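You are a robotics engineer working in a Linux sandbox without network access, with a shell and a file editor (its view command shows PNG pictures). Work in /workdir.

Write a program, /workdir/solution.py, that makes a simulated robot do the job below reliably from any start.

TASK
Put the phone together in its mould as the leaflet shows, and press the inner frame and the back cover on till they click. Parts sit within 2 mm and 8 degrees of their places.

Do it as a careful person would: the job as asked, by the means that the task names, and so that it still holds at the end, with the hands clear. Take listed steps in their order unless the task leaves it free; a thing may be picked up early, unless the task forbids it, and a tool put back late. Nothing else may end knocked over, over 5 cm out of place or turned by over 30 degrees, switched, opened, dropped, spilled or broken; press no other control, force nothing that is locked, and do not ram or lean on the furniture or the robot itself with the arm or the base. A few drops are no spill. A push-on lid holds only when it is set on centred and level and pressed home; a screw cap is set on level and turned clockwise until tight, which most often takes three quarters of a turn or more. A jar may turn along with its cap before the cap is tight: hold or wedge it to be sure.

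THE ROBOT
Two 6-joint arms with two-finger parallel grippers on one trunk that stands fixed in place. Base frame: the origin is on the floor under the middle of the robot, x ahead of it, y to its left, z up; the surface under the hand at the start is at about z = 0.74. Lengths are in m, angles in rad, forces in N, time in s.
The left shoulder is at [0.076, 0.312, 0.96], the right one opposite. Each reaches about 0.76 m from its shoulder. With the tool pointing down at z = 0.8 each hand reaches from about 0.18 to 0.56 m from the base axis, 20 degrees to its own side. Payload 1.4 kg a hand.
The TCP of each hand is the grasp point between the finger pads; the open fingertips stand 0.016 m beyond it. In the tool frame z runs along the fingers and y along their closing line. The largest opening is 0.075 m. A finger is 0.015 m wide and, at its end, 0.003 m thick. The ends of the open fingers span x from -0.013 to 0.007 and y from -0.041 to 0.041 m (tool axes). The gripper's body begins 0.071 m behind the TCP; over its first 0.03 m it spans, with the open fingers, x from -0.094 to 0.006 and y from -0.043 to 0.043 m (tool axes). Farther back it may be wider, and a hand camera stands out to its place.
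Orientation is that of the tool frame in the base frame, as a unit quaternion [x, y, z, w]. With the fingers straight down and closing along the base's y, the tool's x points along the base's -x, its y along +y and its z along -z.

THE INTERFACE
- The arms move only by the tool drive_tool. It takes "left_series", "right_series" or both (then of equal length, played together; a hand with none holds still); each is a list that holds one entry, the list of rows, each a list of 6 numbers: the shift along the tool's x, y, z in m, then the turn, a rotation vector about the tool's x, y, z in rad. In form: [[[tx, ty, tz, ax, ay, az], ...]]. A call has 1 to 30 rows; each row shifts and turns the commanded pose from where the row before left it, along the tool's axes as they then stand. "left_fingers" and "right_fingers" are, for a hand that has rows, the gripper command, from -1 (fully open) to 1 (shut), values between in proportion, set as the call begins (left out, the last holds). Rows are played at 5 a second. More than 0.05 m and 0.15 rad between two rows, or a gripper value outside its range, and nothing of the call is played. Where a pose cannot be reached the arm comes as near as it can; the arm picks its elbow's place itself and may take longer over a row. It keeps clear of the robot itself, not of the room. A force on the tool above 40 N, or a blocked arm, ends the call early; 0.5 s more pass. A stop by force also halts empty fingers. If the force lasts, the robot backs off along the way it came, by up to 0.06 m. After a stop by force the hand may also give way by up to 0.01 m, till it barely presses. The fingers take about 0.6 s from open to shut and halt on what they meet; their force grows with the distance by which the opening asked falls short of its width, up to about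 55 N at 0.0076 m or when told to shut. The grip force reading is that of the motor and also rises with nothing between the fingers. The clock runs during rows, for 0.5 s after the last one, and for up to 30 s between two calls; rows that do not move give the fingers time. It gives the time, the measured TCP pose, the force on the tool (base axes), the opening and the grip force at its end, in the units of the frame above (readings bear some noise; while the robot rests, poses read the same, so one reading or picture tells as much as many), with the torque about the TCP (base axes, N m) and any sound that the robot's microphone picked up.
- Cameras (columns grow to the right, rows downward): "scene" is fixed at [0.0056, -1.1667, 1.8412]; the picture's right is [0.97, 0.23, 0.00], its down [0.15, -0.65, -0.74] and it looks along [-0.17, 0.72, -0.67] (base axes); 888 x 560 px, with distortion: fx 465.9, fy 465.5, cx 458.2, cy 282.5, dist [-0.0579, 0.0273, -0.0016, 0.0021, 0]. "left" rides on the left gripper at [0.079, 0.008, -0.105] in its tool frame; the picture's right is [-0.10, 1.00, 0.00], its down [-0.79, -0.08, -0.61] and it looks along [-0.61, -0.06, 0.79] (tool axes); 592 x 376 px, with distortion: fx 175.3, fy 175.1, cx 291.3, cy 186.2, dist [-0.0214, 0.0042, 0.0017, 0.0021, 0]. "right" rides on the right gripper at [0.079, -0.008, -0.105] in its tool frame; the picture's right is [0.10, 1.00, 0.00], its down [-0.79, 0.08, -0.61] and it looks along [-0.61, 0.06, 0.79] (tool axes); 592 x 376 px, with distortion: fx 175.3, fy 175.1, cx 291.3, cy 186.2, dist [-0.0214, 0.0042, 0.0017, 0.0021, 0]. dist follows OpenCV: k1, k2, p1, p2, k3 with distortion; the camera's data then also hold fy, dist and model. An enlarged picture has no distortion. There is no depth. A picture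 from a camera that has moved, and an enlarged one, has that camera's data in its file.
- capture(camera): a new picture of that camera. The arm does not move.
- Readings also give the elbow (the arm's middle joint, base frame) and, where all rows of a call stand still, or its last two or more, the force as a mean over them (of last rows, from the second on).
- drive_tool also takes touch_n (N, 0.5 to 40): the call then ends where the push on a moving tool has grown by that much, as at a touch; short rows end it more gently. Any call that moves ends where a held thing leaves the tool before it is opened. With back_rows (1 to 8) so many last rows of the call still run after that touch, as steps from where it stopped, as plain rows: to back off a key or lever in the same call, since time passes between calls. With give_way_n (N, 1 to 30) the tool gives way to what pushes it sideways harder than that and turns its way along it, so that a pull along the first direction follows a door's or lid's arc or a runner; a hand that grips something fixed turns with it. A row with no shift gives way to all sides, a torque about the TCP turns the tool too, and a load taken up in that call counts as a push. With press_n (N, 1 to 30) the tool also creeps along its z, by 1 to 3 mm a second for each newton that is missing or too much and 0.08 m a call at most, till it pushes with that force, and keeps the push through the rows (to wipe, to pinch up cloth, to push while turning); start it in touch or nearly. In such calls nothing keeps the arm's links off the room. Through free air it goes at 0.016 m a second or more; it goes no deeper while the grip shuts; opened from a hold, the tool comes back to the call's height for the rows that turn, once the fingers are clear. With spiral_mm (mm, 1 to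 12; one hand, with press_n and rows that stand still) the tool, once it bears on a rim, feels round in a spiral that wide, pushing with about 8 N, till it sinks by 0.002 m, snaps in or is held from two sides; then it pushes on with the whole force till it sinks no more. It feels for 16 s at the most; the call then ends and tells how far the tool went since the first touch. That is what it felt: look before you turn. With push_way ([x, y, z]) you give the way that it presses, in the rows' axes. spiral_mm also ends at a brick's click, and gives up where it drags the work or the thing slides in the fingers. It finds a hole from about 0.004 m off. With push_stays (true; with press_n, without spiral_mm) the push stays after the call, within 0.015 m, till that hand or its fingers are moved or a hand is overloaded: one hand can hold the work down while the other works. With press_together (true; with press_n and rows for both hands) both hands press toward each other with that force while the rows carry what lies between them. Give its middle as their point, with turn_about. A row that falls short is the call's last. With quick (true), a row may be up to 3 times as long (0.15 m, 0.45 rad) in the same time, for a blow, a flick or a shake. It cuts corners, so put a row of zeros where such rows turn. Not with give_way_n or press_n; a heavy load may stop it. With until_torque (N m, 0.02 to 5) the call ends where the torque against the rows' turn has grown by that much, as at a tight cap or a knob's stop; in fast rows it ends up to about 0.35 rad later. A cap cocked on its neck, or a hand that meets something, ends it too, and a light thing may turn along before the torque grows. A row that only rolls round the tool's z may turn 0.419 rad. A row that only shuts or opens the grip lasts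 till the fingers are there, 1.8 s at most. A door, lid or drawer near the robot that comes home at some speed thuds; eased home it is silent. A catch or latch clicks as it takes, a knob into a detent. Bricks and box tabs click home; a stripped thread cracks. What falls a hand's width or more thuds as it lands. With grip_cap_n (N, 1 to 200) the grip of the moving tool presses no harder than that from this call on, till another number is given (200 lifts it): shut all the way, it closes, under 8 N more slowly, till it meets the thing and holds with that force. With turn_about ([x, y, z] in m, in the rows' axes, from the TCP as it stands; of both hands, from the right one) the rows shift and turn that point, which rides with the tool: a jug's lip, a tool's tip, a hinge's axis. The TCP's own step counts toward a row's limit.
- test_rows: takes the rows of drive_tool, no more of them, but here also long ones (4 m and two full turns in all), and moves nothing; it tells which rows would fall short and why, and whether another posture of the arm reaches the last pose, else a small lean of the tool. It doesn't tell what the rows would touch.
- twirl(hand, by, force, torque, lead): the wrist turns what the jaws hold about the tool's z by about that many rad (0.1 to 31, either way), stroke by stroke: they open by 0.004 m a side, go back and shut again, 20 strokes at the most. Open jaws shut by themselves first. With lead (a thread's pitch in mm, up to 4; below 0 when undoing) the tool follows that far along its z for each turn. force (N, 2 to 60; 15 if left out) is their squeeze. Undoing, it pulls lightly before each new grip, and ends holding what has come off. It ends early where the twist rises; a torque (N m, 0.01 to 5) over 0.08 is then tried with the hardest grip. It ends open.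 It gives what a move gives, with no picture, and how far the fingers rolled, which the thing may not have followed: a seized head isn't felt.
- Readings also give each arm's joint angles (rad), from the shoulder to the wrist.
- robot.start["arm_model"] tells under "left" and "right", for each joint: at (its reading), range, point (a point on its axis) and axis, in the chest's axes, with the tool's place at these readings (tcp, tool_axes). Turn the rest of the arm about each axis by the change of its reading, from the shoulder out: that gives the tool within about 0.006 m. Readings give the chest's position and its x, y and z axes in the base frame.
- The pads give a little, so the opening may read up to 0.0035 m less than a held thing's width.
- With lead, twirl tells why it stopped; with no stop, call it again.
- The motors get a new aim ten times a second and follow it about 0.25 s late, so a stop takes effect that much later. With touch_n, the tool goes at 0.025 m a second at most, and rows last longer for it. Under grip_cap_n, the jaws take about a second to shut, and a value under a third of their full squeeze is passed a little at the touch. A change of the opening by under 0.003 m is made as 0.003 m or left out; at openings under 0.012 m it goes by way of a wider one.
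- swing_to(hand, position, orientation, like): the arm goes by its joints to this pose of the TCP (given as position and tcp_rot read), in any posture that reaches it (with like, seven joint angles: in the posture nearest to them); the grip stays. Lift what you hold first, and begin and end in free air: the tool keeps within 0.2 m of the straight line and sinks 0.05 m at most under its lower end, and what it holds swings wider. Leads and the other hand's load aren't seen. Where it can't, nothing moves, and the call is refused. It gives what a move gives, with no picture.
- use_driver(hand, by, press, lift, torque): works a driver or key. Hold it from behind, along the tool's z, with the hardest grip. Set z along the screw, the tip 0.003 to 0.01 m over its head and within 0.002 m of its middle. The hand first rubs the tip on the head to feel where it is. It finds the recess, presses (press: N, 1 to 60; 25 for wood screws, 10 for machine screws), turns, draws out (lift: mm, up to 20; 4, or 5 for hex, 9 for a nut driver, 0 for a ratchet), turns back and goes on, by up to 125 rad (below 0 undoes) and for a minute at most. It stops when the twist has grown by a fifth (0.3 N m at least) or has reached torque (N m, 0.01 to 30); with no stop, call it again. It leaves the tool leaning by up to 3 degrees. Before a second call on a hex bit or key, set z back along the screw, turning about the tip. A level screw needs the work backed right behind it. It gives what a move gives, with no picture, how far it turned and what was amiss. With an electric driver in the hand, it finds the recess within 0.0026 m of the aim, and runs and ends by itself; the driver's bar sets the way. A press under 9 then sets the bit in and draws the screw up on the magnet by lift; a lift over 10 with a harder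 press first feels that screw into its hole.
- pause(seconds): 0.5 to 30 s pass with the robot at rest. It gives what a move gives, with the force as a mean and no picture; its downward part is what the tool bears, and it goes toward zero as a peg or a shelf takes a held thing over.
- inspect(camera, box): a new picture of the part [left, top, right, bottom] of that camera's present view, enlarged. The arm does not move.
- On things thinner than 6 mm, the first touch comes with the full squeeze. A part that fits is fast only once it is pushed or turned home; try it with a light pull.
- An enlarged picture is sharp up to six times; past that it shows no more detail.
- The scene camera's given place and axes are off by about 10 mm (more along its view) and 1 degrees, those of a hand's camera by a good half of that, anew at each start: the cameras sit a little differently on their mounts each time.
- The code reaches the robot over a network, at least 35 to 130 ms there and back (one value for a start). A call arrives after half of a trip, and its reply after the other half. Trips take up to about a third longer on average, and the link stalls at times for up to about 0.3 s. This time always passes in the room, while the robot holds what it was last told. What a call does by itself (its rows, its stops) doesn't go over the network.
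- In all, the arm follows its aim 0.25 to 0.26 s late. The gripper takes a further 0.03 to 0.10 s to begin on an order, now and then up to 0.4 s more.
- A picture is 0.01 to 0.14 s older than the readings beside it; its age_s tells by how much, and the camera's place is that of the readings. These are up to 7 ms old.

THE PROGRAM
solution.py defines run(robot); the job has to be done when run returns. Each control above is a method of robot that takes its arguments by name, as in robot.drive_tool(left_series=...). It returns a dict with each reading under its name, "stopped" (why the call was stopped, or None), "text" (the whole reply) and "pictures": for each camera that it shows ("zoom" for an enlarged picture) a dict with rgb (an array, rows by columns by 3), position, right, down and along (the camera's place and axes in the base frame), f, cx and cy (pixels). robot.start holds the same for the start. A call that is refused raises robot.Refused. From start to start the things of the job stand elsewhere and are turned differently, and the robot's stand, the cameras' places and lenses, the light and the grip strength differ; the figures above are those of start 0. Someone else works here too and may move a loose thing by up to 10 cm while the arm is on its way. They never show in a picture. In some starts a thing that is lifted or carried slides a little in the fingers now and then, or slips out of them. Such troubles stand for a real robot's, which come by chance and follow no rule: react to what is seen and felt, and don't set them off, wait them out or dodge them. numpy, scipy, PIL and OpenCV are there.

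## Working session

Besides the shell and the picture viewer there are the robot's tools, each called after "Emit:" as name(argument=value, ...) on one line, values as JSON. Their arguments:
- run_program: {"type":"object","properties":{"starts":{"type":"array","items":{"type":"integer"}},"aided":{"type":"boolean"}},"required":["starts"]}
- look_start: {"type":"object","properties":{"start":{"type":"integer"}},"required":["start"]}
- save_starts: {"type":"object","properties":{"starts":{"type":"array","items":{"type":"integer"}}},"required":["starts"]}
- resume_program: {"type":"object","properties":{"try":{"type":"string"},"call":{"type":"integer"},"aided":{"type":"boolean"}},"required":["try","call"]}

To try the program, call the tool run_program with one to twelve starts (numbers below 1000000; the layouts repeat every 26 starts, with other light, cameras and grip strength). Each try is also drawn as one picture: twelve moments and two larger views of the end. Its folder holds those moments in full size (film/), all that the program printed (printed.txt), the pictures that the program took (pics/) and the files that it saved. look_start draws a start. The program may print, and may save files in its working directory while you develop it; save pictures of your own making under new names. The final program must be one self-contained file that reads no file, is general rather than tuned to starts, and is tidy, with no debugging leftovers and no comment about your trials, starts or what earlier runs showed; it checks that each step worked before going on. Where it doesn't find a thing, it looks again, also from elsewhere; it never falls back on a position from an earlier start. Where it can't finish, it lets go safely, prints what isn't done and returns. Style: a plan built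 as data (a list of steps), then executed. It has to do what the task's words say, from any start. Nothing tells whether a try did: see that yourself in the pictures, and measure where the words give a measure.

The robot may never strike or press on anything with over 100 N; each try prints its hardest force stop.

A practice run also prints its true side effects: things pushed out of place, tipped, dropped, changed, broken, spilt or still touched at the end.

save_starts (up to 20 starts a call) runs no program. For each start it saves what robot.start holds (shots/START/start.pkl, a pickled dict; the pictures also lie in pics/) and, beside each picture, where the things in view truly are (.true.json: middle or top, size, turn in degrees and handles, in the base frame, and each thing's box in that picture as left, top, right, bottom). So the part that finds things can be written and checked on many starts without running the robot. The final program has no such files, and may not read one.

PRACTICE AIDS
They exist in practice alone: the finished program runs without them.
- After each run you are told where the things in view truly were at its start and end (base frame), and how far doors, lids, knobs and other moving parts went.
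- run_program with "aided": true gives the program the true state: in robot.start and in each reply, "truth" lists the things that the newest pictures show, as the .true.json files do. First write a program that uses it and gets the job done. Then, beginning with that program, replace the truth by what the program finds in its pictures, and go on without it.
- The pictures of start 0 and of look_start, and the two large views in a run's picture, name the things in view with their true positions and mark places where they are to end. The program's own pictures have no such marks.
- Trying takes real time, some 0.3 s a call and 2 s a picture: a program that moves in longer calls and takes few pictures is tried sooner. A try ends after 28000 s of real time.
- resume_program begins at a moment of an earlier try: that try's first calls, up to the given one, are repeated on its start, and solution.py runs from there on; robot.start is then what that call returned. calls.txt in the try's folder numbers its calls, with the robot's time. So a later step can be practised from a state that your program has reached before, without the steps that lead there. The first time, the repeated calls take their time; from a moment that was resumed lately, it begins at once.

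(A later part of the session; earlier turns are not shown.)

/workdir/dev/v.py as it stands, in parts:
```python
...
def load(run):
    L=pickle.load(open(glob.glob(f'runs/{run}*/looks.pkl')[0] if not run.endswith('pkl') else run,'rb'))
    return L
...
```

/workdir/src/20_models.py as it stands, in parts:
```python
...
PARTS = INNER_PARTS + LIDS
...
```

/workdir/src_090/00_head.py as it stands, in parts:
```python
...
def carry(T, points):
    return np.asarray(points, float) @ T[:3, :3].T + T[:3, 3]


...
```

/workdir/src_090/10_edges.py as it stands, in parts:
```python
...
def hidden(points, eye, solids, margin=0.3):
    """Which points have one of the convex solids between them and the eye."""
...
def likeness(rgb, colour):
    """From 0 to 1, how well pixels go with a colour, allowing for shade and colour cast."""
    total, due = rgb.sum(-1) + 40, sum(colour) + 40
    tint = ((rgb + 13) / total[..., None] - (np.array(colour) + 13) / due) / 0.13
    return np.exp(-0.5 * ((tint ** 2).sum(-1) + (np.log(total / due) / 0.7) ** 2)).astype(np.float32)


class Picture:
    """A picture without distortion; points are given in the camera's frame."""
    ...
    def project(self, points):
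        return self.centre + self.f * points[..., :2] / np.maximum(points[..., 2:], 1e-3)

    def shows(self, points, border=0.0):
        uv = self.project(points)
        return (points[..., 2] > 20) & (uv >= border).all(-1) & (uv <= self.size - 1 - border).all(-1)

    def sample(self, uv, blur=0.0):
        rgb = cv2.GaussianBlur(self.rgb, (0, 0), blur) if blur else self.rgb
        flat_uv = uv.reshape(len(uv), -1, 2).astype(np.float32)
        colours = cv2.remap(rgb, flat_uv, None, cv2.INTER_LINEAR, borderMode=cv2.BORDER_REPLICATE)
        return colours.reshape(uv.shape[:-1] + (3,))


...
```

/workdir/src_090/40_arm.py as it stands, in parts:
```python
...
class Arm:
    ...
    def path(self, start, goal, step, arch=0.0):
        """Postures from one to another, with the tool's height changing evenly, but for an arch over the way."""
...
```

```bash
cd /workdir && cat src/10_edges.py | sed -n 150,360p
```

```text
    def project(self, points):
        return self.centre + self.f * points[..., :2] / np.maximum(points[..., 2:], 1e-3)

    def shows(self, points, border=0.0):
        uv = self.project(points)
        return (points[..., 2] > 20) & (uv >= border).all(-1) & (uv <= self.size - 1 - border).all(-1)

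    def sample(self, uv, blur=0.0):
        rgb = cv2.GaussianBlur(self.rgb, (0, 0), blur) if blur else self.rgb
        flat_uv = uv.reshape(len(uv), -1, 2).astype(np.float32)
        colours = cv2.remap(rgb, flat_uv, None, cv2.INTER_LINEAR, borderMode=cv2.BORDER_REPLICATE)
        return colours.reshape(uv.shape[:-1] + (3,))


class Probe:
    """The colour steps across a model's edges in one picture, within reach (mm) of where they are due."""
    STEP = 0.5

    def __init__(self, picture, points, model, T, reach):
        seen = carry(T, points)
        uv = picture.project(seen)
        along = unit(picture.project(carry(T, points + 0.1 * model.tangents)) - uv)
        across = along[:, ::-1] * (1, -1)
        outward = picture.project(carry(T, points + 0.1 * model.normals)) - uv
        across *= np.sign((outward * across).sum(1, keepdims=True))
        self.scale, self.endwise = picture.f / seen[:, 2], np.abs(model.normals[:, 0]) > 0.7
        towards = (np.c_[across, -(across * seen[:, :2]).sum(1) / seen[:, 2]] * self.scale[:, None]) @ T[:3, :3]
        # How far (px) each sample moves across its edge with a shift or turn of the model in its own frame.
        self.slopes = np.c_[towards, np.cross(points, towards)]
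        self.reach = np.maximum(reach * self.scale, 1.5)
        count = int(np.ceil((min(self.reach.max(), 120) + 3) / self.STEP))
        self.offsets = np.arange(-count, count + 1) * self.STEP
        spots = uv[:, None] + self.offsets[:, None] * across[:, None]
        colours = sum(picture.sample(spots + k * along[:, None]) for k in (-2, -1, 0, 1, 2)) / 5
        change = gaussian_filter1d(colours, 1.3, axis=1, order=1, mode="nearest") / self.STEP
        self.rise = np.where(model.cues[:, None] == ANY, np.sqrt((change ** 2).mean(2)),
                             np.einsum("nkc,nc->nk", change, CUES[model.cues]))
        strokes = model.cues == STROKE
        self.rise[strokes] = -gaussian_filter1d(self.rise[strokes], 1.3, axis=1, order=1, mode="nearest") / self.STEP
        self.contrast = self.rise / (gaussian_filter1d(colours.mean(2), 4, axis=1, mode="nearest") + 15)
        self.contrast[((spots < 1) | (spots > picture.size - 2)).any(2)] = 0

    def matches(self):
        """For each sample the offset (px) of the best step, and whether there is a clear one."""
        rows = np.arange(len(self.scale))
        peak = np.zeros_like(self.rise, bool)
        peak[:, 1:-1] = (self.rise[:, 1:-1] > self.rise[:, :-2]) & (self.rise[:, 1:-1] >= self.rise[:, 2:])
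        away = np.abs(self.offsets) / self.reach[:, None]
        worth = np.where(peak & (away <= 1), np.minimum(self.contrast, 0.25) * (1 - 0.5 * away), 0)
        best = worth.argmax(1).clip(1, len(self.offsets) - 2)
        before, at, after = (self.rise[rows, best + k] for k in (-1, 0, 1))
        fine = np.clip((before - after) / np.minimum(2 * (before - 2 * at + after), -1e-6), -0.5, 0.5)
        return self.offsets[best] + fine * self.STEP, (worth[rows, best] > 0.02) & (at > 1.5)

    def support(self, moves):
        """For each of a cloud of small moves of the model (rows of twists), how well its samples then lie on steps."""
        shifts = moves @ self.slopes.T / self.STEP
        width = 2 * int(np.median(shifts.std(0)) / 5 + 1) + 1
        worth = np.minimum(self.contrast / 0.08, 1).clip(0).astype(np.float32)
        worth = cv2.blur(cv2.dilate(worth, np.ones((1, width), np.uint8)), (width, 1))
        worth -= worth.mean(1, keepdims=True)
        columns = np.rint(shifts + len(self.offsets) // 2).astype(int).clip(0, len(self.offsets) - 1)
        return worth[np.arange(len(self.scale)), columns].sum(1)


@dataclass
class Fit:
    """A pose, the share and the count of edge samples that bear it out, and its covariance."""
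    T: np.ndarray
    share: float = 0.0
    count: int = 0
    doubt: np.ndarray = None


def covariance(doubt):
    return np.diag(np.square(doubt)) if np.ndim(doubt) == 1 else doubt


def narrowing(reach, least=0.45):
    """The reaches for a fit that begins with this one."""
    return [*np.geomspace(max(reach, 0.8), least, int(np.log(max(reach, 0.8) / least) / 0.45) + 2), least]


@dataclass
class Sight:
    """Pictures from one place. T takes the frame in which models are posed to the camera's frame;
    solids, in the camera's frame, may hide them."""
    pictures: list
    T: np.ndarray
    solids: list

    @property
    def eye(self):
        return inv(self.T)[:3, 3]

    def probes(self, model, T, reach):
        T = self.T @ T
        points = model.seen_from(inv(T)[:3, 3])
        free = ~hidden(carry(T, points), np.zeros(3), self.solids)
        made = []
        for picture in sorted(self.pictures, key=lambda p: -p.f):
            inside = free & picture.shows(carry(T, points), 4)
            if inside.any():
                made.append(Probe(picture, points[inside], model[inside], T, reach))
                free &= ~inside
        return made

    def search(self, model, T, doubt):
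        """Tries poses within the doubt of T at random, and closes in on one that meets many of the model's edges."""
        doubt, move = 1.5 * covariance(doubt), np.zeros(6)
        spread = np.sqrt(np.diag(doubt))
        found = self.probes(model.thinned(250), T, 3 * (spread[:3].max() + spread[3:].max() * model.radius))
        for count in (4000, 2000, 1200, 800, 800) if found else ():
            moves = DICE.multivariate_normal(move, doubt, count, check_valid="ignore")
            best = moves[np.argsort(sum(p.support(moves) for p in found))[-30:]]
            move, doubt = best[-8:].mean(0), 1.3 * np.cov(best.T)
        return T @ pose(move[:3], move[3:])

    def seek(self, model, T, doubt, reach, grain=0.1, shift=0.0):
        """The best of a few fits after a search, which goes beyond the doubt by a shift in the model's plane."""
        wider = covariance(doubt) + covariance([shift, shift, 0, 0, 0, 0])
        return max((self.fit(model, self.search(model, T, wider), doubt, narrowing(reach), T, grain) for _ in range(5)),
                   key=lambda found: found.count)

    def fit(self, model, T, doubt, reaches=(1.2, 0.7, 0.4), prior=None, grain=0.1):
        """Refines the pose T of a model. doubt: how far it may lie from the prior pose (T if none is given),
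        along and about the model's axes. grain (mm): how little a single sample is to be trusted."""
        prior, doubt = T if prior is None else prior, covariance(doubt)
        stiffness = np.linalg.inv(doubt)
        for reach in reaches:
            found = self.probes(model, T, reach)
            if not found:
                return Fit(prior, doubt=doubt)
            offsets, clear = (np.concatenate(x) for x in zip(*(p.matches() for p in found)))
            slopes = np.concatenate([p.slopes for p in found])
            scale = np.concatenate([p.scale for p in found])
            noise = np.hypot(0.3, grain * scale)
            strayed, move = twist(inv(prior) @ T), np.zeros(6)
            for width in (reach, reach / 2, reach / 3, reach / 4, reach / 4):
                miss = (offsets - slopes @ move) / np.maximum(width * scale, 0.5)
                weights = clear / (1 + miss ** 2) ** 2 / noise ** 2 / 4
                normal = slopes.T @ (slopes * weights[:, None]) + stiffness
                move = np.linalg.solve(normal, slopes.T @ (weights * offsets) - stiffness @ strayed)
            T = T @ pose(move[:3], move[3:])
        met = clear & (np.abs(offsets - slopes @ move) < np.maximum(0.2 * scale, 0.7))
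        # A model that lies off along one of its axes still meets all its edges that run that way.
        endwise = np.concatenate([p.endwise for p in found])
        poorer = min((met[kind].sum() + 5) / (kind.sum() + 5) for kind in (endwise, ~endwise))
        return Fit(T, min(met.mean(), 1.25 * poorer), int(met.sum()), np.linalg.inv(normal))

    def top_view(self, middle, half, z, scale):
        """A square of the plane at height z as seen from above, and where in it something is seen."""
        steps = np.arange(-half, half + 1) / scale
        x, y = np.meshgrid(middle[0] + steps, middle[1] + steps)
        points = carry(self.T, np.dstack([x, y, np.full_like(x, z)]))
        view, seen = np.zeros(x.shape + (3,), np.float32), np.zeros(x.shape, bool)
        for picture in sorted(self.pictures, key=lambda p: p.f):
            inside = picture.shows(points, 1)
            if inside.any():
                blur = max(0.4 * picture.f / np.median(points[inside, 2]) / scale, 0.3)
                view[inside] = picture.sample(picture.project(points), blur)[inside]
                seen |= inside
        coarse = points[::4, ::4]
        blocked = hidden(coarse.reshape(-1, 3), np.zeros(3), self.solids, 1.5).reshape(coarse.shape[:2])
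        seen &= ~np.kron(blocked, np.ones((4, 4), bool))[:len(x), :len(x)]
        return view, cv2.erode(seen.astype(np.uint8), np.ones((5, 5), np.uint8))

    def locate(self, model, paint, middle, reach, z, yaws, scale):
        """The few level poses at height z, within reach of middle, in which a model's edges and its paint (pairs of
        a colour and points) are best met, the best first. scale (px/mm) sets how nearly they have to be met."""
        model, eye = model.thinned(70), self.eye
        level = z + model.corners[..., 2].mean()
        inner, margin = int(reach * scale), int((model.radius + 8) * scale) + 1
        view, seen = self.top_view(middle, inner + margin, level, scale)
        size = 2 * inner + 1
        light = cv2.GaussianBlur(view.mean(2), (0, 0), 2.5) + 15
        slope = [cv2.Sobel(view, -1, *d) * (seen / light / 8)[..., None] for d in ((1, 0), (0, 1))]
        painted = [likeness(view, colour) * seen / len(points) / len(paint) for colour, points in paint]

        @functools.lru_cache(None)
        def steps(cue, way):
            c, s = np.cos(way * np.pi / 12), np.sin(way * np.pi / 12)
            across, along = c * slope[0] + s * slope[1], c * slope[1] - s * slope[0]
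            if cue == ANY:
                step = np.sqrt((across ** 2).mean(2)) - np.sqrt((along ** 2).mean(2))
            else:
                step = across @ CUES[cue] - np.abs(along @ CUES[cue])
            met = cv2.dilate((step / (step.clip(0) + 0.04)).clip(0).astype(np.float32), np.ones((2, 2), np.uint8))
            return (met - 0.5 * cv2.blur(met, (13, 13))) / len(model.cues)

        def window(layer, point):
            ray = point - eye
            spot = (eye + ray * (level - eye[2]) / ray[2])[:2] - middle
            u, v = np.rint(spot * scale + margin + 0.25).astype(int).clip(0, 2 * margin)
            return layer[v:v + size, u:u + size]

        scores = []
        for yaw in yaws:
            T = flat(*middle, z, yaw)
            posed = model.moved(T)
            ways = np.rint(np.arctan2(posed.normals[:, 1], posed.normals[:, 0]) * 12 / np.pi).astype(int) % 24
            scores.append(sum(window(steps(*kind), p) for p, *kind in zip(posed.seen_from(eye), posed.cues, ways))
                          + sum(window(layer, p) for layer, (_, ps) in zip(painted, paint) for p in carry(T, ps)))
        best, turns, found = np.max(scores, 0).astype(np.float32) / 2, np.argmax(scores, 0), []
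        for _ in range(3):
            _, top, _, (u, v) = cv2.minMaxLoc(best)
            found.append(Fit(flat(*(middle + (np.array([u, v]) - inner) / scale), z, yaws[turns[v, u]]), top))
            cv2.circle(best, (u, v), int(model.radius * scale / 2) + 2, 0, -1)
        return found
```

```bash
cd /workdir && ls runs | tail -8; for r in runs/091_start8; do grep -E "cand|TOSS|TROUBLE|STATE" $r/log.txt | cut -c1-260 | head -80; done
```

```text
090_start385
090_start386
091_start0
091_start1
091_start3
091_start4
091_start8
091_start9
cand inner frame ((0.86 -148.27 84.25 -2.88 0.03) (0.39 -134.19 84.56 -3.21 -0.04) (0.37 -43.93 87.82 -3.24 3.13))
cand battery ((0.72 -0.07 88.52 -3.59 2.93) (0.41 1.46 59.88 -3.40 2.90) (0.38 -105.75 75.53 -3.20 0.05))
cand back cover ((0.76 148.05 85.33 -3.67 -0.00) (0.39 -43.04 86.32 -3.20 -0.33) (0.38 19.58 -36.50 -3.00 0.09))
cand logic board ((0.84 150.10 -75.01 -3.11 2.99) (0.36 138.80 -75.52 -3.16 2.44) (0.35 150.78 -89.93 -3.19 2.43))
cand charging board ((0.80 -140.27 -74.91 -2.97 -3.82) (0.45 27.34 71.85 -3.20 2.57) (0.43 23.67 72.24 -3.20 2.85))
cand loudspeaker ((0.87 -200.11 -74.97 -3.10 5.93) (0.50 62.77 0.81 -3.22 0.41) (0.48 9.10 72.59 -3.21 2.17))
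cand large camera ((0.91 140.04 -15.02 -3.26 6.01) (0.51 5.35 67.99 -3.23 2.75) (0.50 18.51 68.69 -3.24 2.76))
cand small camera ((0.91 200.03 -15.00 -3.22 -1.71) (0.53 211.92 105.09 -3.20 -11.11) (0.48 -23.63 109.31 -3.19 2.43))
cand earpiece ((0.86 205.02 -99.97 -3.15 -4.10) (0.62 13.33 71.66 -3.16 1.64) (0.57 4.09 71.19 -3.19 1.03))
cand motor ((0.72 -140.17 -15.14 -3.23 -0.00) (0.41 204.03 -61.22 -3.19 -0.00) (0.27 79.41 54.21 -3.20 -0.00))
cand selfie camera ((0.88 205.03 -59.96 -3.21 1.73) (0.52 2.34 -66.32 -3.18 -1.28) (0.52 18.06 -66.38 -3.20 -0.83))
STATE toss small camera 36
cand small camera ((0.58 -187.72 -21.30 1.63 29.67) (0.44 -143.27 -64.85 -9.62 -4.06) (0.40 -117.74 55.50 -1.85 0.78))
cand overturned small camera ((0.72 -184.68 -14.93 -15.06 -61.71) (0.66 -134.16 -67.81 -3.28 84.26) (0.45 -131.67 -83.60 -7.61 1.24))
cand overturned small camera ((0.64 -96.80 -49.46 12.40 -90.06) (0.62 -210.34 -73.41 -4.03 91.37) (0.59 -151.45 -84.19 0.21 -91.36))
TOSS small camera 36+42 h35 -> tilt 180 d11 up;
STATE toss motor 73
```

```bash
cd /workdir && cat src/90_dev.py | sed -n 1,367p
```

```text
import pickle, time, traceback, copy, base64, zlib
np.set_printoptions(precision=2, suppress=True, linewidth=220)
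D6 = np.array([1, 1, 1, 1 / DEG, 1 / DEG, 1 / DEG])
LOG, LOOKS, CALLS, FITS, BENCH, PENDING = [], [], [0], [None], [None], []


def show(w):
    if isinstance(w, (float, np.floating)):
        return "%.2f" % w
    if isinstance(w, np.ndarray) and w.shape == (6,):
        return "[" + " ".join("%.2f" % v for v in w * D6) + "]"
    if isinstance(w, (list, tuple)):
        return "(" + " ".join(show(v) for v in w) + ")"
    if isinstance(w, Part):
        return w.name
    return str(w)


def note(*words):
    LOG.append(" ".join(show(w) for w in words))
    with open("log.txt", "a") as f:
        f.write(LOG[-1] + "\n")


def around(cls, name):
    def deco(f):
        if hasattr(cls, name):
            inner = getattr(cls, name)
            setattr(cls, name, functools.wraps(inner)(lambda self, *a, **k: f(lambda: inner(self, *a, **k), self, *a, **k)))
    return deco


@around(Sight, "fit")
def _(call, self, model, *a, **k):
    found = call()
    FITS[0] = (model, found, self.T.copy())
    return found


@around(Sight, "seek")
def _(call, self, model, *a, **k):
    found = call()
    FITS[0] = (model, found, self.T.copy())
    return found


@around(Bench, "__init__")
def _(call, self, robot):
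    BENCH[0] = self
    call()


@around(Bench, "sight")
def _(call, self, *a):
    sight, arm = call(), self.active
    LOOKS.append(dict(T=sight.T.copy(), solids=sight.solids, pictures=[
        dict(f=p.f, cx=p.centre[0], cy=p.centre[1], png=cv2.imencode(".jpg", p.rgb.astype(np.uint8), [cv2.IMWRITE_JPEG_QUALITY, 96, cv2.IMWRITE_JPEG_SAMPLING_FACTOR, cv2.IMWRITE_JPEG_SAMPLING_FACTOR_444])[1]) for p in sight.pictures],
        mount=arm.mount, side=arm.side, opening=arm.opening, q=arm.q, held=self.held and self.held.name, in_hand=self.in_hand,
        fits=[], fitted=[p.name for p in self.fitted], loose={p.name: self.poses[p] for p in self.loose}, call=CALLS[0]))
    return sight


def keep_fit(name, ok=True):
    if FITS[0] and LOOKS:
        model, found, eye = FITS[0]
        LOOKS[-1]["fits"].append(dict(name=name, ok=ok, model={k: v.astype(np.float32) if v.dtype == float else v for k, v in vars(model).items()} if name not in ("mat", "mould") else None,
                                      found=vars(found), eye=eye))


@around(Bench, "observe")
def _(call, self, sight, thing, model, *a, **k):
    FITS[0] = None
    ok = call()
    if FITS[0]:
        f = FITS[0][1]
        target = isinstance(thing, Part) and len(a) == 4
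        if target or not isinstance(thing, Part):
            keep_fit(show(thing), ok)
            name = show(thing)[:3]
            if thing == "mat":
                name = "rul" if (model.cues == STROKE).all() else "mat" if (model.cues == COOL).all() else "all"
            elif thing == "mould" and not (model.cues == WARM).any():
                name = "cha"
            PENDING.append("%s%s %.2f/%d" % ("" if ok else "!", name, f.share, f.count) + (" " + show(twist(self.poses[thing] if ok else f.T)) if target else ""))
        else:
            PENDING.append("+" if ok else "-")
    return ok


@around(Bench, "look")
def _(call, self, *a, **k):
    arm = self.active
    before, mould = arm.tip, self.poses.get("mould")
    PENDING.clear()
    try:
        return call()
    finally:
        moved = np.linalg.norm((self.mould - mould)[:2, 3]) if mould is not None else 0
        if LOOKS:
            LOOKS[-1].update(tool=arm.tool, mould=self.poses.get("mould"))
        note(f"  L{len(LOOKS) - 1}{arm.side[0]} t{NOW[0]:.0f} c{CALLS[0]} tip", arm.tip.round(1), "d", (arm.tip - before).round(1), " ".join(PENDING).replace("+ ", "+").replace("- ", "-"), "MOULD MOVED %.1f" % moved if moved > .4 else "")


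@around(Bench, "acquire")
def _(call, self, arm):
    call()
    note("acquire", arm.side, twist(inv(camera_mount(arm.side)) @ arm.mount), twist(arm.errors.frame()), "c", CALLS[0])


@around(Bench, "spot_mould")
def _(call, self, *a):
    call()
    note("MOULD", self.mould_known, twist(self.mould) if self.mould_known else "")


@around(Bench, "candidates")
def _(call, self, part, *a):
    found = call()
    note("cand", part, [(f.share, *f.T[:3, 3], yaw_of(f.T) / DEG) for f in found[:3]])
    return found


@around(Hands, "choose_grip")
def _(call, self, part, goal):
    t = time.process_time()
    grip = call()
    lean = twist(inv(grip.spot) @ grip.tool @ DOWN) * D6
    elbows = [grip.arm.errors.posture(T @ grip.tool)[2] for T in (self.lying(part), goal)]
    note("PICK", part, grip.arm.side, "spot", twist(grip.spot), "roll/pitch", lean[3:5].round(0), "elbows", elbows, "cost", grip.cost, "cpu", time.process_time() - t, "c", CALLS[0])
    self.dev_grip = (part, grip)
    return grip


@around(Arm, "fingers")
def _(call, self, opening):
    call()
    if abs(self.opening - opening) > 1:
        note("  FINGERS", opening, "got", self.opening, "c", CALLS[0])


@around(Arm, "grip")
def _(call, self, force):
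    b = BENCH[0]
    part, grip = b.dev_grip
    miss = twist(inv(b.lying(part) @ grip.spot) @ self.tool @ inv(grip.tool) @ grip.spot)
    before = self.tip
    call()
    note("  CLOSED at", miss, "opening", self.opening, "of", grip.width, "kick", (self.tip - before).round(1))


@around(Hands, "let_go")
def _(call, self, spare):
    note("  RELEASE", self.held, twist(inv(self.seat(self.held)) @ self.active.tool @ self.righted()), "spare", spare, "c", CALLS[0])
    before = self.active.tip
    call()
    LOG[-1] += ""
    note("     kick", (self.active.tip - before).round(1))


HOPS = []


@around(Arm, "hop")
def _(call, self, T):
    call()
    tips = pose((0, 0, TIP))
    HOPS.append((CALLS[0], self.side, self.q, self.posture(T), self.bias, (self.tool @ tips - T @ tips)[:3, 3]))


@around(Hands, "home_in")
def _(call, self, *a):
    n = len(HOPS)
    try:
        call()
    finally:
        e = np.array([h[-1] for h in HOPS[n:]]).reshape(-1, 3)
        note("  HOPS", len(e), "first", e[:1].round(1).ravel(), "rms", np.sqrt((e[1:] ** 2).mean(0)).round(1) if len(e) > 1 else "", "bias", str((self.active.bias / DEG).round(1)))


@around(Arm, "push")
def _(call, self, *a):
    c = CALLS[0]
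    call()
    note("  PUSH clicks", self.clicks, "calls", CALLS[0] - c, "tip", self.tip.round(1))


@around(Arm, "take_aim")
def _(call, self):
    note("  AIM", self.side, "c", CALLS[0])
    call()


@around(Hands, "view_of_held")
def _(call, self, sight):
    f = call()
    keep_fit("held")
    note("     held %.2f/%d" % (f.share, f.count), self.active.opening, twist(f.T), "to seat", twist(inv(self.seat(self.held)) @ self.active.tool @ self.in_hand))
    return f


@around(Hands, "see_held")
def _(call, self):
    before = self.in_hand
    call()
    if self.in_hand is not before:
        note("  SLID", twist(inv(before) @ self.in_hand))


@around(Hands, "pick")
def _(call, self, part, goal):
    call()
    grip = self.grip
    note("  IN HAND", twist(inv(grip.spot) @ inv(self.in_hand) @ inv(grip.tool) @ grip.spot))


@around(Hands, "offset")
def _(call, self, part):
    T = call()
    sd = np.sqrt(np.diag(self.belief.P[self.belief.slots[part], self.belief.slots[part]]))
    note("  OFFSET", part, twist(T), "sd z", sd[2], "c", CALLS[0])
    return T


@around(Hands, "coax")
def _(call, self, part, offset):
    note("  COAX", part)
    call()


@around(Hands, "lay")
def _(call, self, part):
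    save_state(self, part.name)
    return call()


@around(Hands, "press")
def _(call, self, part, opening):
    save_state(self, "press " + part.name)
    return call()


@around(Hands, "check")
def _(call, self, *parts):
    save_state(self, "check")
    CHECKING[0] = True
    try:
        return call()
    finally:
        CHECKING[0] = False


CHECKING = [False]


@around(Sight, "seek")
def _(call, self, model, T, *a, **k):
    found = call()
    part = next((p for p in PARTS if p.marks is model), None)
    if CHECKING[0] and part:
        note("     check", part, "%.2f/%d" % (found.share, found.count), twist(inv(T) @ found.T))
    return found


@around(Hands, "nudge")
def _(call, self, part, way):
    save_state(self, "nudge")
    return call()


@around(Hands, "take_off")
def _(call, self, part):
    save_state(self, "take off " + part.name)
    return call()


for step in FILLING + CLOSING + REOPENING:
    step.action = getattr(Hands, step.action.__name__)
NOW, TRUTH = [0], {}


def trouble_init(self, text):
    Exception.__init__(self, text)
    note("TROUBLE", text, "c", CALLS[0])


Trouble.__init__ = trouble_init


class Counting:
    def __init__(self, robot):
        self.robot, self.start, self.Refused = robot, robot.start, robot.Refused

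    def __getattr__(self, name):
        def call(**arguments):
            CALLS[0] += 1
            reply = getattr(self.robot, name)(**arguments)
            NOW[0] = reply.get("time_s", NOW[0])
            if "truth" in reply:
                TRUTH.update({t["name"]: t for t in reply["truth"]})
            if reply.get("heard"):
                note("  HEARD", reply["heard"], "c", CALLS[0])
            return reply
        return call


def all_parts():
    return {p.name + str(p.size) * ("overt" in p.name): p for q in PARTS for p in (q, *q.upsets)}


class Saver(pickle.Pickler):
    def persistent_id(self, x):
        if isinstance(x, Counting):
            return "robot"
        if isinstance(x, Part):
            return "part:" + x.name + str(x.size) * ("overt" in x.name)
        if isinstance(x, type) and globals().get(x.__name__) is x and x.__module__ == Part.__module__:
            return "class:" + x.__name__


def save_state(bench, tag=""):
    for arm in bench.arms:
        arm.lens = dict(arm.lens, rgb=np.zeros(arm.lens["rgb"].shape[:2] + (0,), np.uint8))
    with open(f"state_{CALLS[0]}.pkl", "wb") as f:
        Saver(f, 2).dump(bench)
    note("STATE", tag, CALLS[0])


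def load_state(robot, data, calls):
    import io

    class Loader(pickle.Unpickler):
        def persistent_load(self, x):
            return robot if x == "robot" else all_parts()[x[5:]] if x.startswith("part:") else globals()[x[6:]]
    CALLS[0] = calls
    BENCH[0] = Loader(io.BytesIO(zlib.decompress(base64.b64decode(data)))).load()
    b = BENCH[0]
    if not hasattr(b, "setbacks"):
        b.setbacks = 0
        b.stands = {p: flat(-(s[0, 3] - s[1, 3]) / 2 * s[0, 0] - (s[2, 3] - s[3, 3]) / 2 * s[2, 0], -(s[0, 3] - s[1, 3]) / 2 * s[0, 1] - (s[2, 3] - s[3, 3]) / 2 * s[2, 1], PEDESTAL, np.arctan2(s[0, 1], s[0, 0])) for p, s in b.stands.items()}
    if not hasattr(b, "stocked"):
        b.stocked = True
        b.mats.insert(0, next(a.errors.frame() for a in b.arms if a.sighted))
        for a in b.arms:
            a.calibrated = a.sighted
    return b


STATE, plain_run, EXPERIMENT = None, run, None


def run(robot):
    robot = Counting(robot)
    try:
        if STATE:
            EXPERIMENT(load_state(robot, *STATE))
        else:
            plain_run(robot)
    except Exception:
        note(traceback.format_exc())
    finally:
        note("END calls", CALLS[0], "cpu", time.process_time())
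        pickle.dump(LOOKS, open("looks.pkl", "wb"))
        pickle.dump(HOPS, open("hops.pkl", "wb"))
        print("\n".join(l[-200:] for l in LOG if l.startswith("Traceback")))
```

```bash
cd /workdir && sed -n 100,150p src/10_edges.py; cat dev/raw.py; cat dev/build.py; for r in runs/091_start*; do echo $r; cat $r/printed.txt | cut -c1-400; done
```

```text
    return np.array([[1, 0, 0, -x - w / 2], [-1, 0, 0, x - w / 2], [0, 1, 0, -y - h / 2],
                     [0, -1, 0, y - h / 2], [0, 0, 1, -z1], [0, 0, -1, z0]], float)


def hull(points):
    return np.unique(ConvexHull(points).equations.round(6), axis=0)


def placed(solids, T):
    back = inv(T)
    return [solid @ back for solid in solids]


def lift_over(points, blocks, beside, above):
    """How far the points have to rise to clear upright blocks by these margins."""
    blocks = np.array(blocks)
    outside = blocks[..., :3] @ points.T + blocks[..., 3:]
    return np.where(outside[:, :4].max(1) < beside, above - outside[:, 4], 0).max()


def hidden(points, eye, solids, margin=0.3):
    """Which points have one of the convex solids between them and the eye."""
    rays = eye - points
    blocked = np.zeros(len(points), bool)
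    for solid in solids:
        height = points @ solid[:, :3].T + solid[:, 3] - margin
        rate = rays @ solid[:, :3].T
        t = -height / np.where(np.abs(rate) < 1e-9, 1e-9, rate)
        enter = np.where(rate < 0, t, 0).max(1).clip(0)
        leave = np.where(rate >= 0, t, 1).min(1)
        blocked |= enter < leave
    return blocked


# ---------------------------------------------------------------- fitting models to pictures

def likeness(rgb, colour):
    """From 0 to 1, how well pixels go with a colour, allowing for shade and colour cast."""
    total, due = rgb.sum(-1) + 40, sum(colour) + 40
    tint = ((rgb + 13) / total[..., None] - (np.array(colour) + 13) / due) / 0.13
    return np.exp(-0.5 * ((tint ** 2).sum(-1) + (np.log(total / due) / 0.7) ** 2)).astype(np.float32)


class Picture:
    """A picture without distortion; points are given in the camera's frame."""

    def __init__(self, data):
        self.f, self.centre = data["f"], np.array([data["cx"], data["cy"]])
        self.rgb = np.asarray(data["rgb"], np.float32)
        self.size = np.array(self.rgb.shape[1::-1])

"""raw.py run look.pic ... -> pics/a.png (raw pictures, 3 per row)"""
import pickle,sys,glob,cv2,numpy as np
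L=pickle.load(open(glob.glob(f'/workdir/runs/{sys.argv[1]}*/looks.pkl')[0],'rb'))
ims=[]
for a in sys.argv[2:]:
    i,k=(a.split('.')+['0'])[:2]
    im=cv2.imdecode(L[int(i)]['pictures'][int(k)]['png'],1)
    im=cv2.resize(im,(592,376)); cv2.putText(im,a,(5,20),0,.7,(255,255,0),2); ims.append(im)
n=3 if len(ims)>4 else 2
while len(ims)%n: ims.append(np.zeros_like(ims[0]))
cv2.imwrite('/workdir/pics/a.png',np.concatenate([np.concatenate(ims[i:i+n],1) for i in range(0,len(ims),n)],0)[...,::-1])
"""build.py [exp.py] [run call] : builds solution.py for development"""
import sys,glob,base64,zlib
a=sys.argv[1:]
s=''.join(open(f).read() for f in sorted(glob.glob('/workdir/src/*.py')))
if a and a[0].endswith('.py'): s+='\n\n'+open(a.pop(0)).read()
if a:
    d=open(glob.glob(f'/workdir/runs/{a[0]}*/state_{a[1]}.pkl')[0],'rb').read()
    s+=f'\nSTATE = ({base64.b64encode(zlib.compress(d))!r}, {a[1]})\n'
open('/workdir/solution.py','w').write(s)
compile(s,'solution.py','exec')
print(len(s))
runs/091_start0
motor 36+58 h44 -> tilt 90 d72 side; tilt 90 trouble the overturned motor is not where it was
charging board 36+50 h26 -> tilt 18 d16 up;
lution.py", line 1626, in tumble
    self.travel(min(options, key=lambda option: option[0])[1])
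                ~~~^^^^^^^^^^^^^^^^^^^^^^^^^^^^^^^^^^^^^^^
ValueError: min() iterable argument is empty

runs/091_start1
earpiece tilt 1 trouble the right arm cannot reach [-183.  -21.   65.]
logic board tilt 4 trouble the right arm cannot reach [-183.  -21.   65.]
loudspeaker 36+42 h13 -> tilt 0 d14 up;
lution.py", line 1626, in tumble
    self.travel(min(options, key=lambda option: option[0])[1])
                ~~~^^^^^^^^^^^^^^^^^^^^^^^^^^^^^^^^^^^^^^^
ValueError: min() iterable argument is empty

runs/091_start3
logic board 36+42 h12 -> tilt 0 d37 up;
lution.py", line 1626, in tumble
    self.travel(min(options, key=lambda option: option[0])[1])
                ~~~^^^^^^^^^^^^^^^^^^^^^^^^^^^^^^^^^^^^^^^
ValueError: min() iterable argument is empty

runs/091_start4
charging board 36+42 h11 -> tilt 0 d14 up;
lution.py", line 1626, in tumble
    self.travel(min(options, key=lambda option: option[0])[1])
                ~~~^^^^^^^^^^^^^^^^^^^^^^^^^^^^^^^^^^^^^^^
ValueError: min() iterable argument is empty

runs/091_start8
small camera 36+42 h35 -> tilt 180 d11 up;
lution.py", line 1626, in tumble
    self.travel(min(options, key=lambda option: option[0])[1])
                ~~~^^^^^^^^^^^^^^^^^^^^^^^^^^^^^^^^^^^^^^^
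ValueError: min() iterable argument is empty

runs/091_start9
small camera tilt 0 trouble the right arm cannot reach [-184.  -21.   49.]
charging board 36+58 h43 -> tilt 180 d15 face; 36+50 h27 -> tilt 180 d15 face; 36+50 h26 -> tilt 170 d338 face;
```

```bash
cd /workdir && cat src/[0-6]*.py > /tmp/lib.py && cat > dev/paintstat.py <<'EOF'
import sys,glob,pickle,cv2,numpy as np,collections
sys.path.insert(0,'/tmp')
from lib import *
P={p.name:p for p in PARTS}
res=collections.defaultdict(list)
for r in sorted(sum((glob.glob(f'/workdir/runs/{a}*') for a in sys.argv[1:]),[])):
    try: L=pickle.load(open(r+'/looks.pkl','rb'))
    except Exception as e: continue
    for i,l in enumerate(L):
        for f in l['fits']:
            if f['name'] in P and f['ok'] and l['opening']>70 and not l['held']:
                p=P[f['name']]; d=l['pictures'][-1]
                pic=Picture(dict(f=d['f'],cx=d['cx'],cy=d['cy'],rgb=cv2.imdecode(d['png'],1)))
                T=f['eye']@f['found']['T']
                v=[]
                for c,pts in p.paint:
                    q=carry(T,pts); ok=pic.shows(q,1)&~hidden(q,np.zeros(3),l['solids'])
                    v.append(likeness(pic.sample(pic.project(q[ok])),c).mean() if ok.any() else np.nan)
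                res[p.name].append((np.nanmean(v),np.nanmin(v),f['found']['share'],r[-12:],i))
for n,v in res.items():
    a=np.array([x[:3] for x in v],float)
    print(n,len(v),'mean pct',np.nanpercentile(a[:,0],[0,2,10,50]).round(2),'min',np.nanpercentile(a[:,1],[0,2,10,50]).round(2),'share',np.nanpercentile(a[:,2],[0,2,10,50]).round(2), [(round(float(x[0]),2),)+x[3:] for x in sorted(v)[:2]])
EOF
python3 dev/paintstat.py 090 087; echo; python3 dev/paintstat.py 091_start8; grep -A12 "STATE toss small" runs/091_start8/log.txt | head -3;  grep -B8 "TOSS small" runs/091_start8/log.txt | cut -c1-220
```

```text
logic board 50 mean pct [0.44 0.5  0.59 0.75] min [0.36 0.39 0.46 0.69] share [0.9  0.9  0.96 0.99] [(0.44, '087_start379', 14), (0.5, '087_start384', 14)]
charging board 58 mean pct [0.47 0.6  0.67 0.82] min [0.47 0.52 0.6  0.74] share [0.74 0.78 0.85 0.93] [(0.47, '090_start386', 22), (0.6, '090_start371', 23)]
large camera 52 mean pct [0.46 0.52 0.55 0.89] min [0.35 0.4  0.41 0.83] share [0.82 0.83 0.89 0.98] [(0.46, '090_start386', 32), (0.52, '087_start378', 32)]
small camera 56 mean pct [0.44 0.48 0.57 0.83] min [0.37 0.39 0.45 0.75] share [0.61 0.65 0.81 0.96] [(0.44, '090_start375', 57), (0.48, '090_start386', 42)]
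earpiece 86 mean pct [0.43 0.44 0.56 0.85] min [0.18 0.22 0.38 0.79] share [0.57 0.58 0.66 1.  ] [(0.43, '087_start370', 65), (0.44, '090_start364', 66)]
selfie camera 56 mean pct [0.38 0.54 0.71 0.88] min [0.33 0.5  0.61 0.82] share [0.75 0.76 0.84 0.95] [(0.38, '090_start386', 61), (0.53, '087_start368', 64)]
motor 52 mean pct [0.75 0.78 0.85 0.93] min [0.75 0.78 0.85 0.93] share [0.69 0.7  0.77 0.95] [(0.75, '090_start386', 70), (0.78, '090_start372', 74)]
loudspeaker 130 mean pct [0.46 0.52 0.67 0.93] min [0.25 0.33 0.51 0.91] share [0.78 0.95 1.   1.  ] [(0.46, '090_start369', 95), (0.48, '087_start367', 96)]
battery 154 mean pct [0.53 0.59 0.67 0.79] min [0.36 0.45 0.59 0.74] share [0.6  0.72 0.77 0.96] [(0.53, '087_start367', 100), (0.57, '087_start387', 88)]
inner frame 110 mean pct [0.75 0.78 0.82 0.88] min [0.71 0.73 0.76 0.84] share [0.69 0.81 0.87 0.95] [(0.75, '090_start386', 113), (0.77, '087_start367', 121)]
back cover 107 mean pct [0.77 0.79 0.84 0.88] min [0.66 0.72 0.78 0.84] share [0.7  0.75 0.79 0.94] [(0.77, '087_start378', 137), (0.79, '087_start379', 130)]

small camera 2 mean pct [0.1  0.11 0.12 0.18] min [0.07 0.08 0.08 0.09] share [0.6 0.6 0.6 0.6] [(0.1, 's/091_start8', 8), (0.26, 's/091_start8', 9)]
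STATE toss small camera 36
PICK small camera right spot [0.00 0.00 -0.85 0.00 0.00 90.00] roll/pitch [  0. -36.] elbows (2.45 2.43) cost 11.70 cpu 0.11 c 36
  L3r t73 c40 tip [199.9 -11.9  19.1] d [-1.2 -1.7 -0.1] all 0.83/321 mat 1.00/92 mou 0.75/137 +++sma 0.89/71 [199.99 -15.02 -3.20 0.00 0.00 -1.53] 
     kick [-0.7  0.7  1.1]
  AIM right c 59
  L7l t114 c67 tip [-207.5  -54.8  147.3] d [-1.3  1.2 -0.5] all 0.87/744 mat 0.95/352 mou 0.82/188 ++++rul 0.98/87 
cand small camera ((0.58 -187.72 -21.30 1.63 29.67) (0.44 -143.27 -64.85 -9.62 -4.06) (0.40 -117.74 55.50 -1.85 0.78))
cand overturned small camera ((0.72 -184.68 -14.93 -15.06 -61.71) (0.66 -134.16 -67.81 -3.28 84.26) (0.45 -131.67 -83.60 -7.61 1.24))
cand overturned small camera ((0.64 -96.80 -49.46 12.40 -90.06) (0.62 -210.34 -73.41 -4.03 91.37) (0.59 -151.45 -84.19 0.21 -91.36))
  L8l t123 c70 tip [-179.7   -3.2   29.9] d [-0.2  0.1  0.1] all 0.91/673 mat 1.00/275 mou 0.93/226 +-++rul 0.97/69 !sma 0.60/48 [-186.91 -19.49 -2.55 -2.45 1.31 29.76] sma 0.60/48 [-186.82 -19.30 -3.00 -2.08 1.06 29.83]
  L9l t126 c73 tip [-143.5   59.6   32.7] d [ 0.4 -0.5  1.1] all 0.89/607 mat 1.00/173 mou 0.95/280 +-+!sma 0.30/24 [-185.88 -17.13 -7.99 2.25 -1.30 30.06] sma 0.60/48 [-185.83 -17.16 -4.59 -0.79 0.30 29.93] 
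TOSS small camera 36+42 h35 -> tilt 180 d11 up;
```

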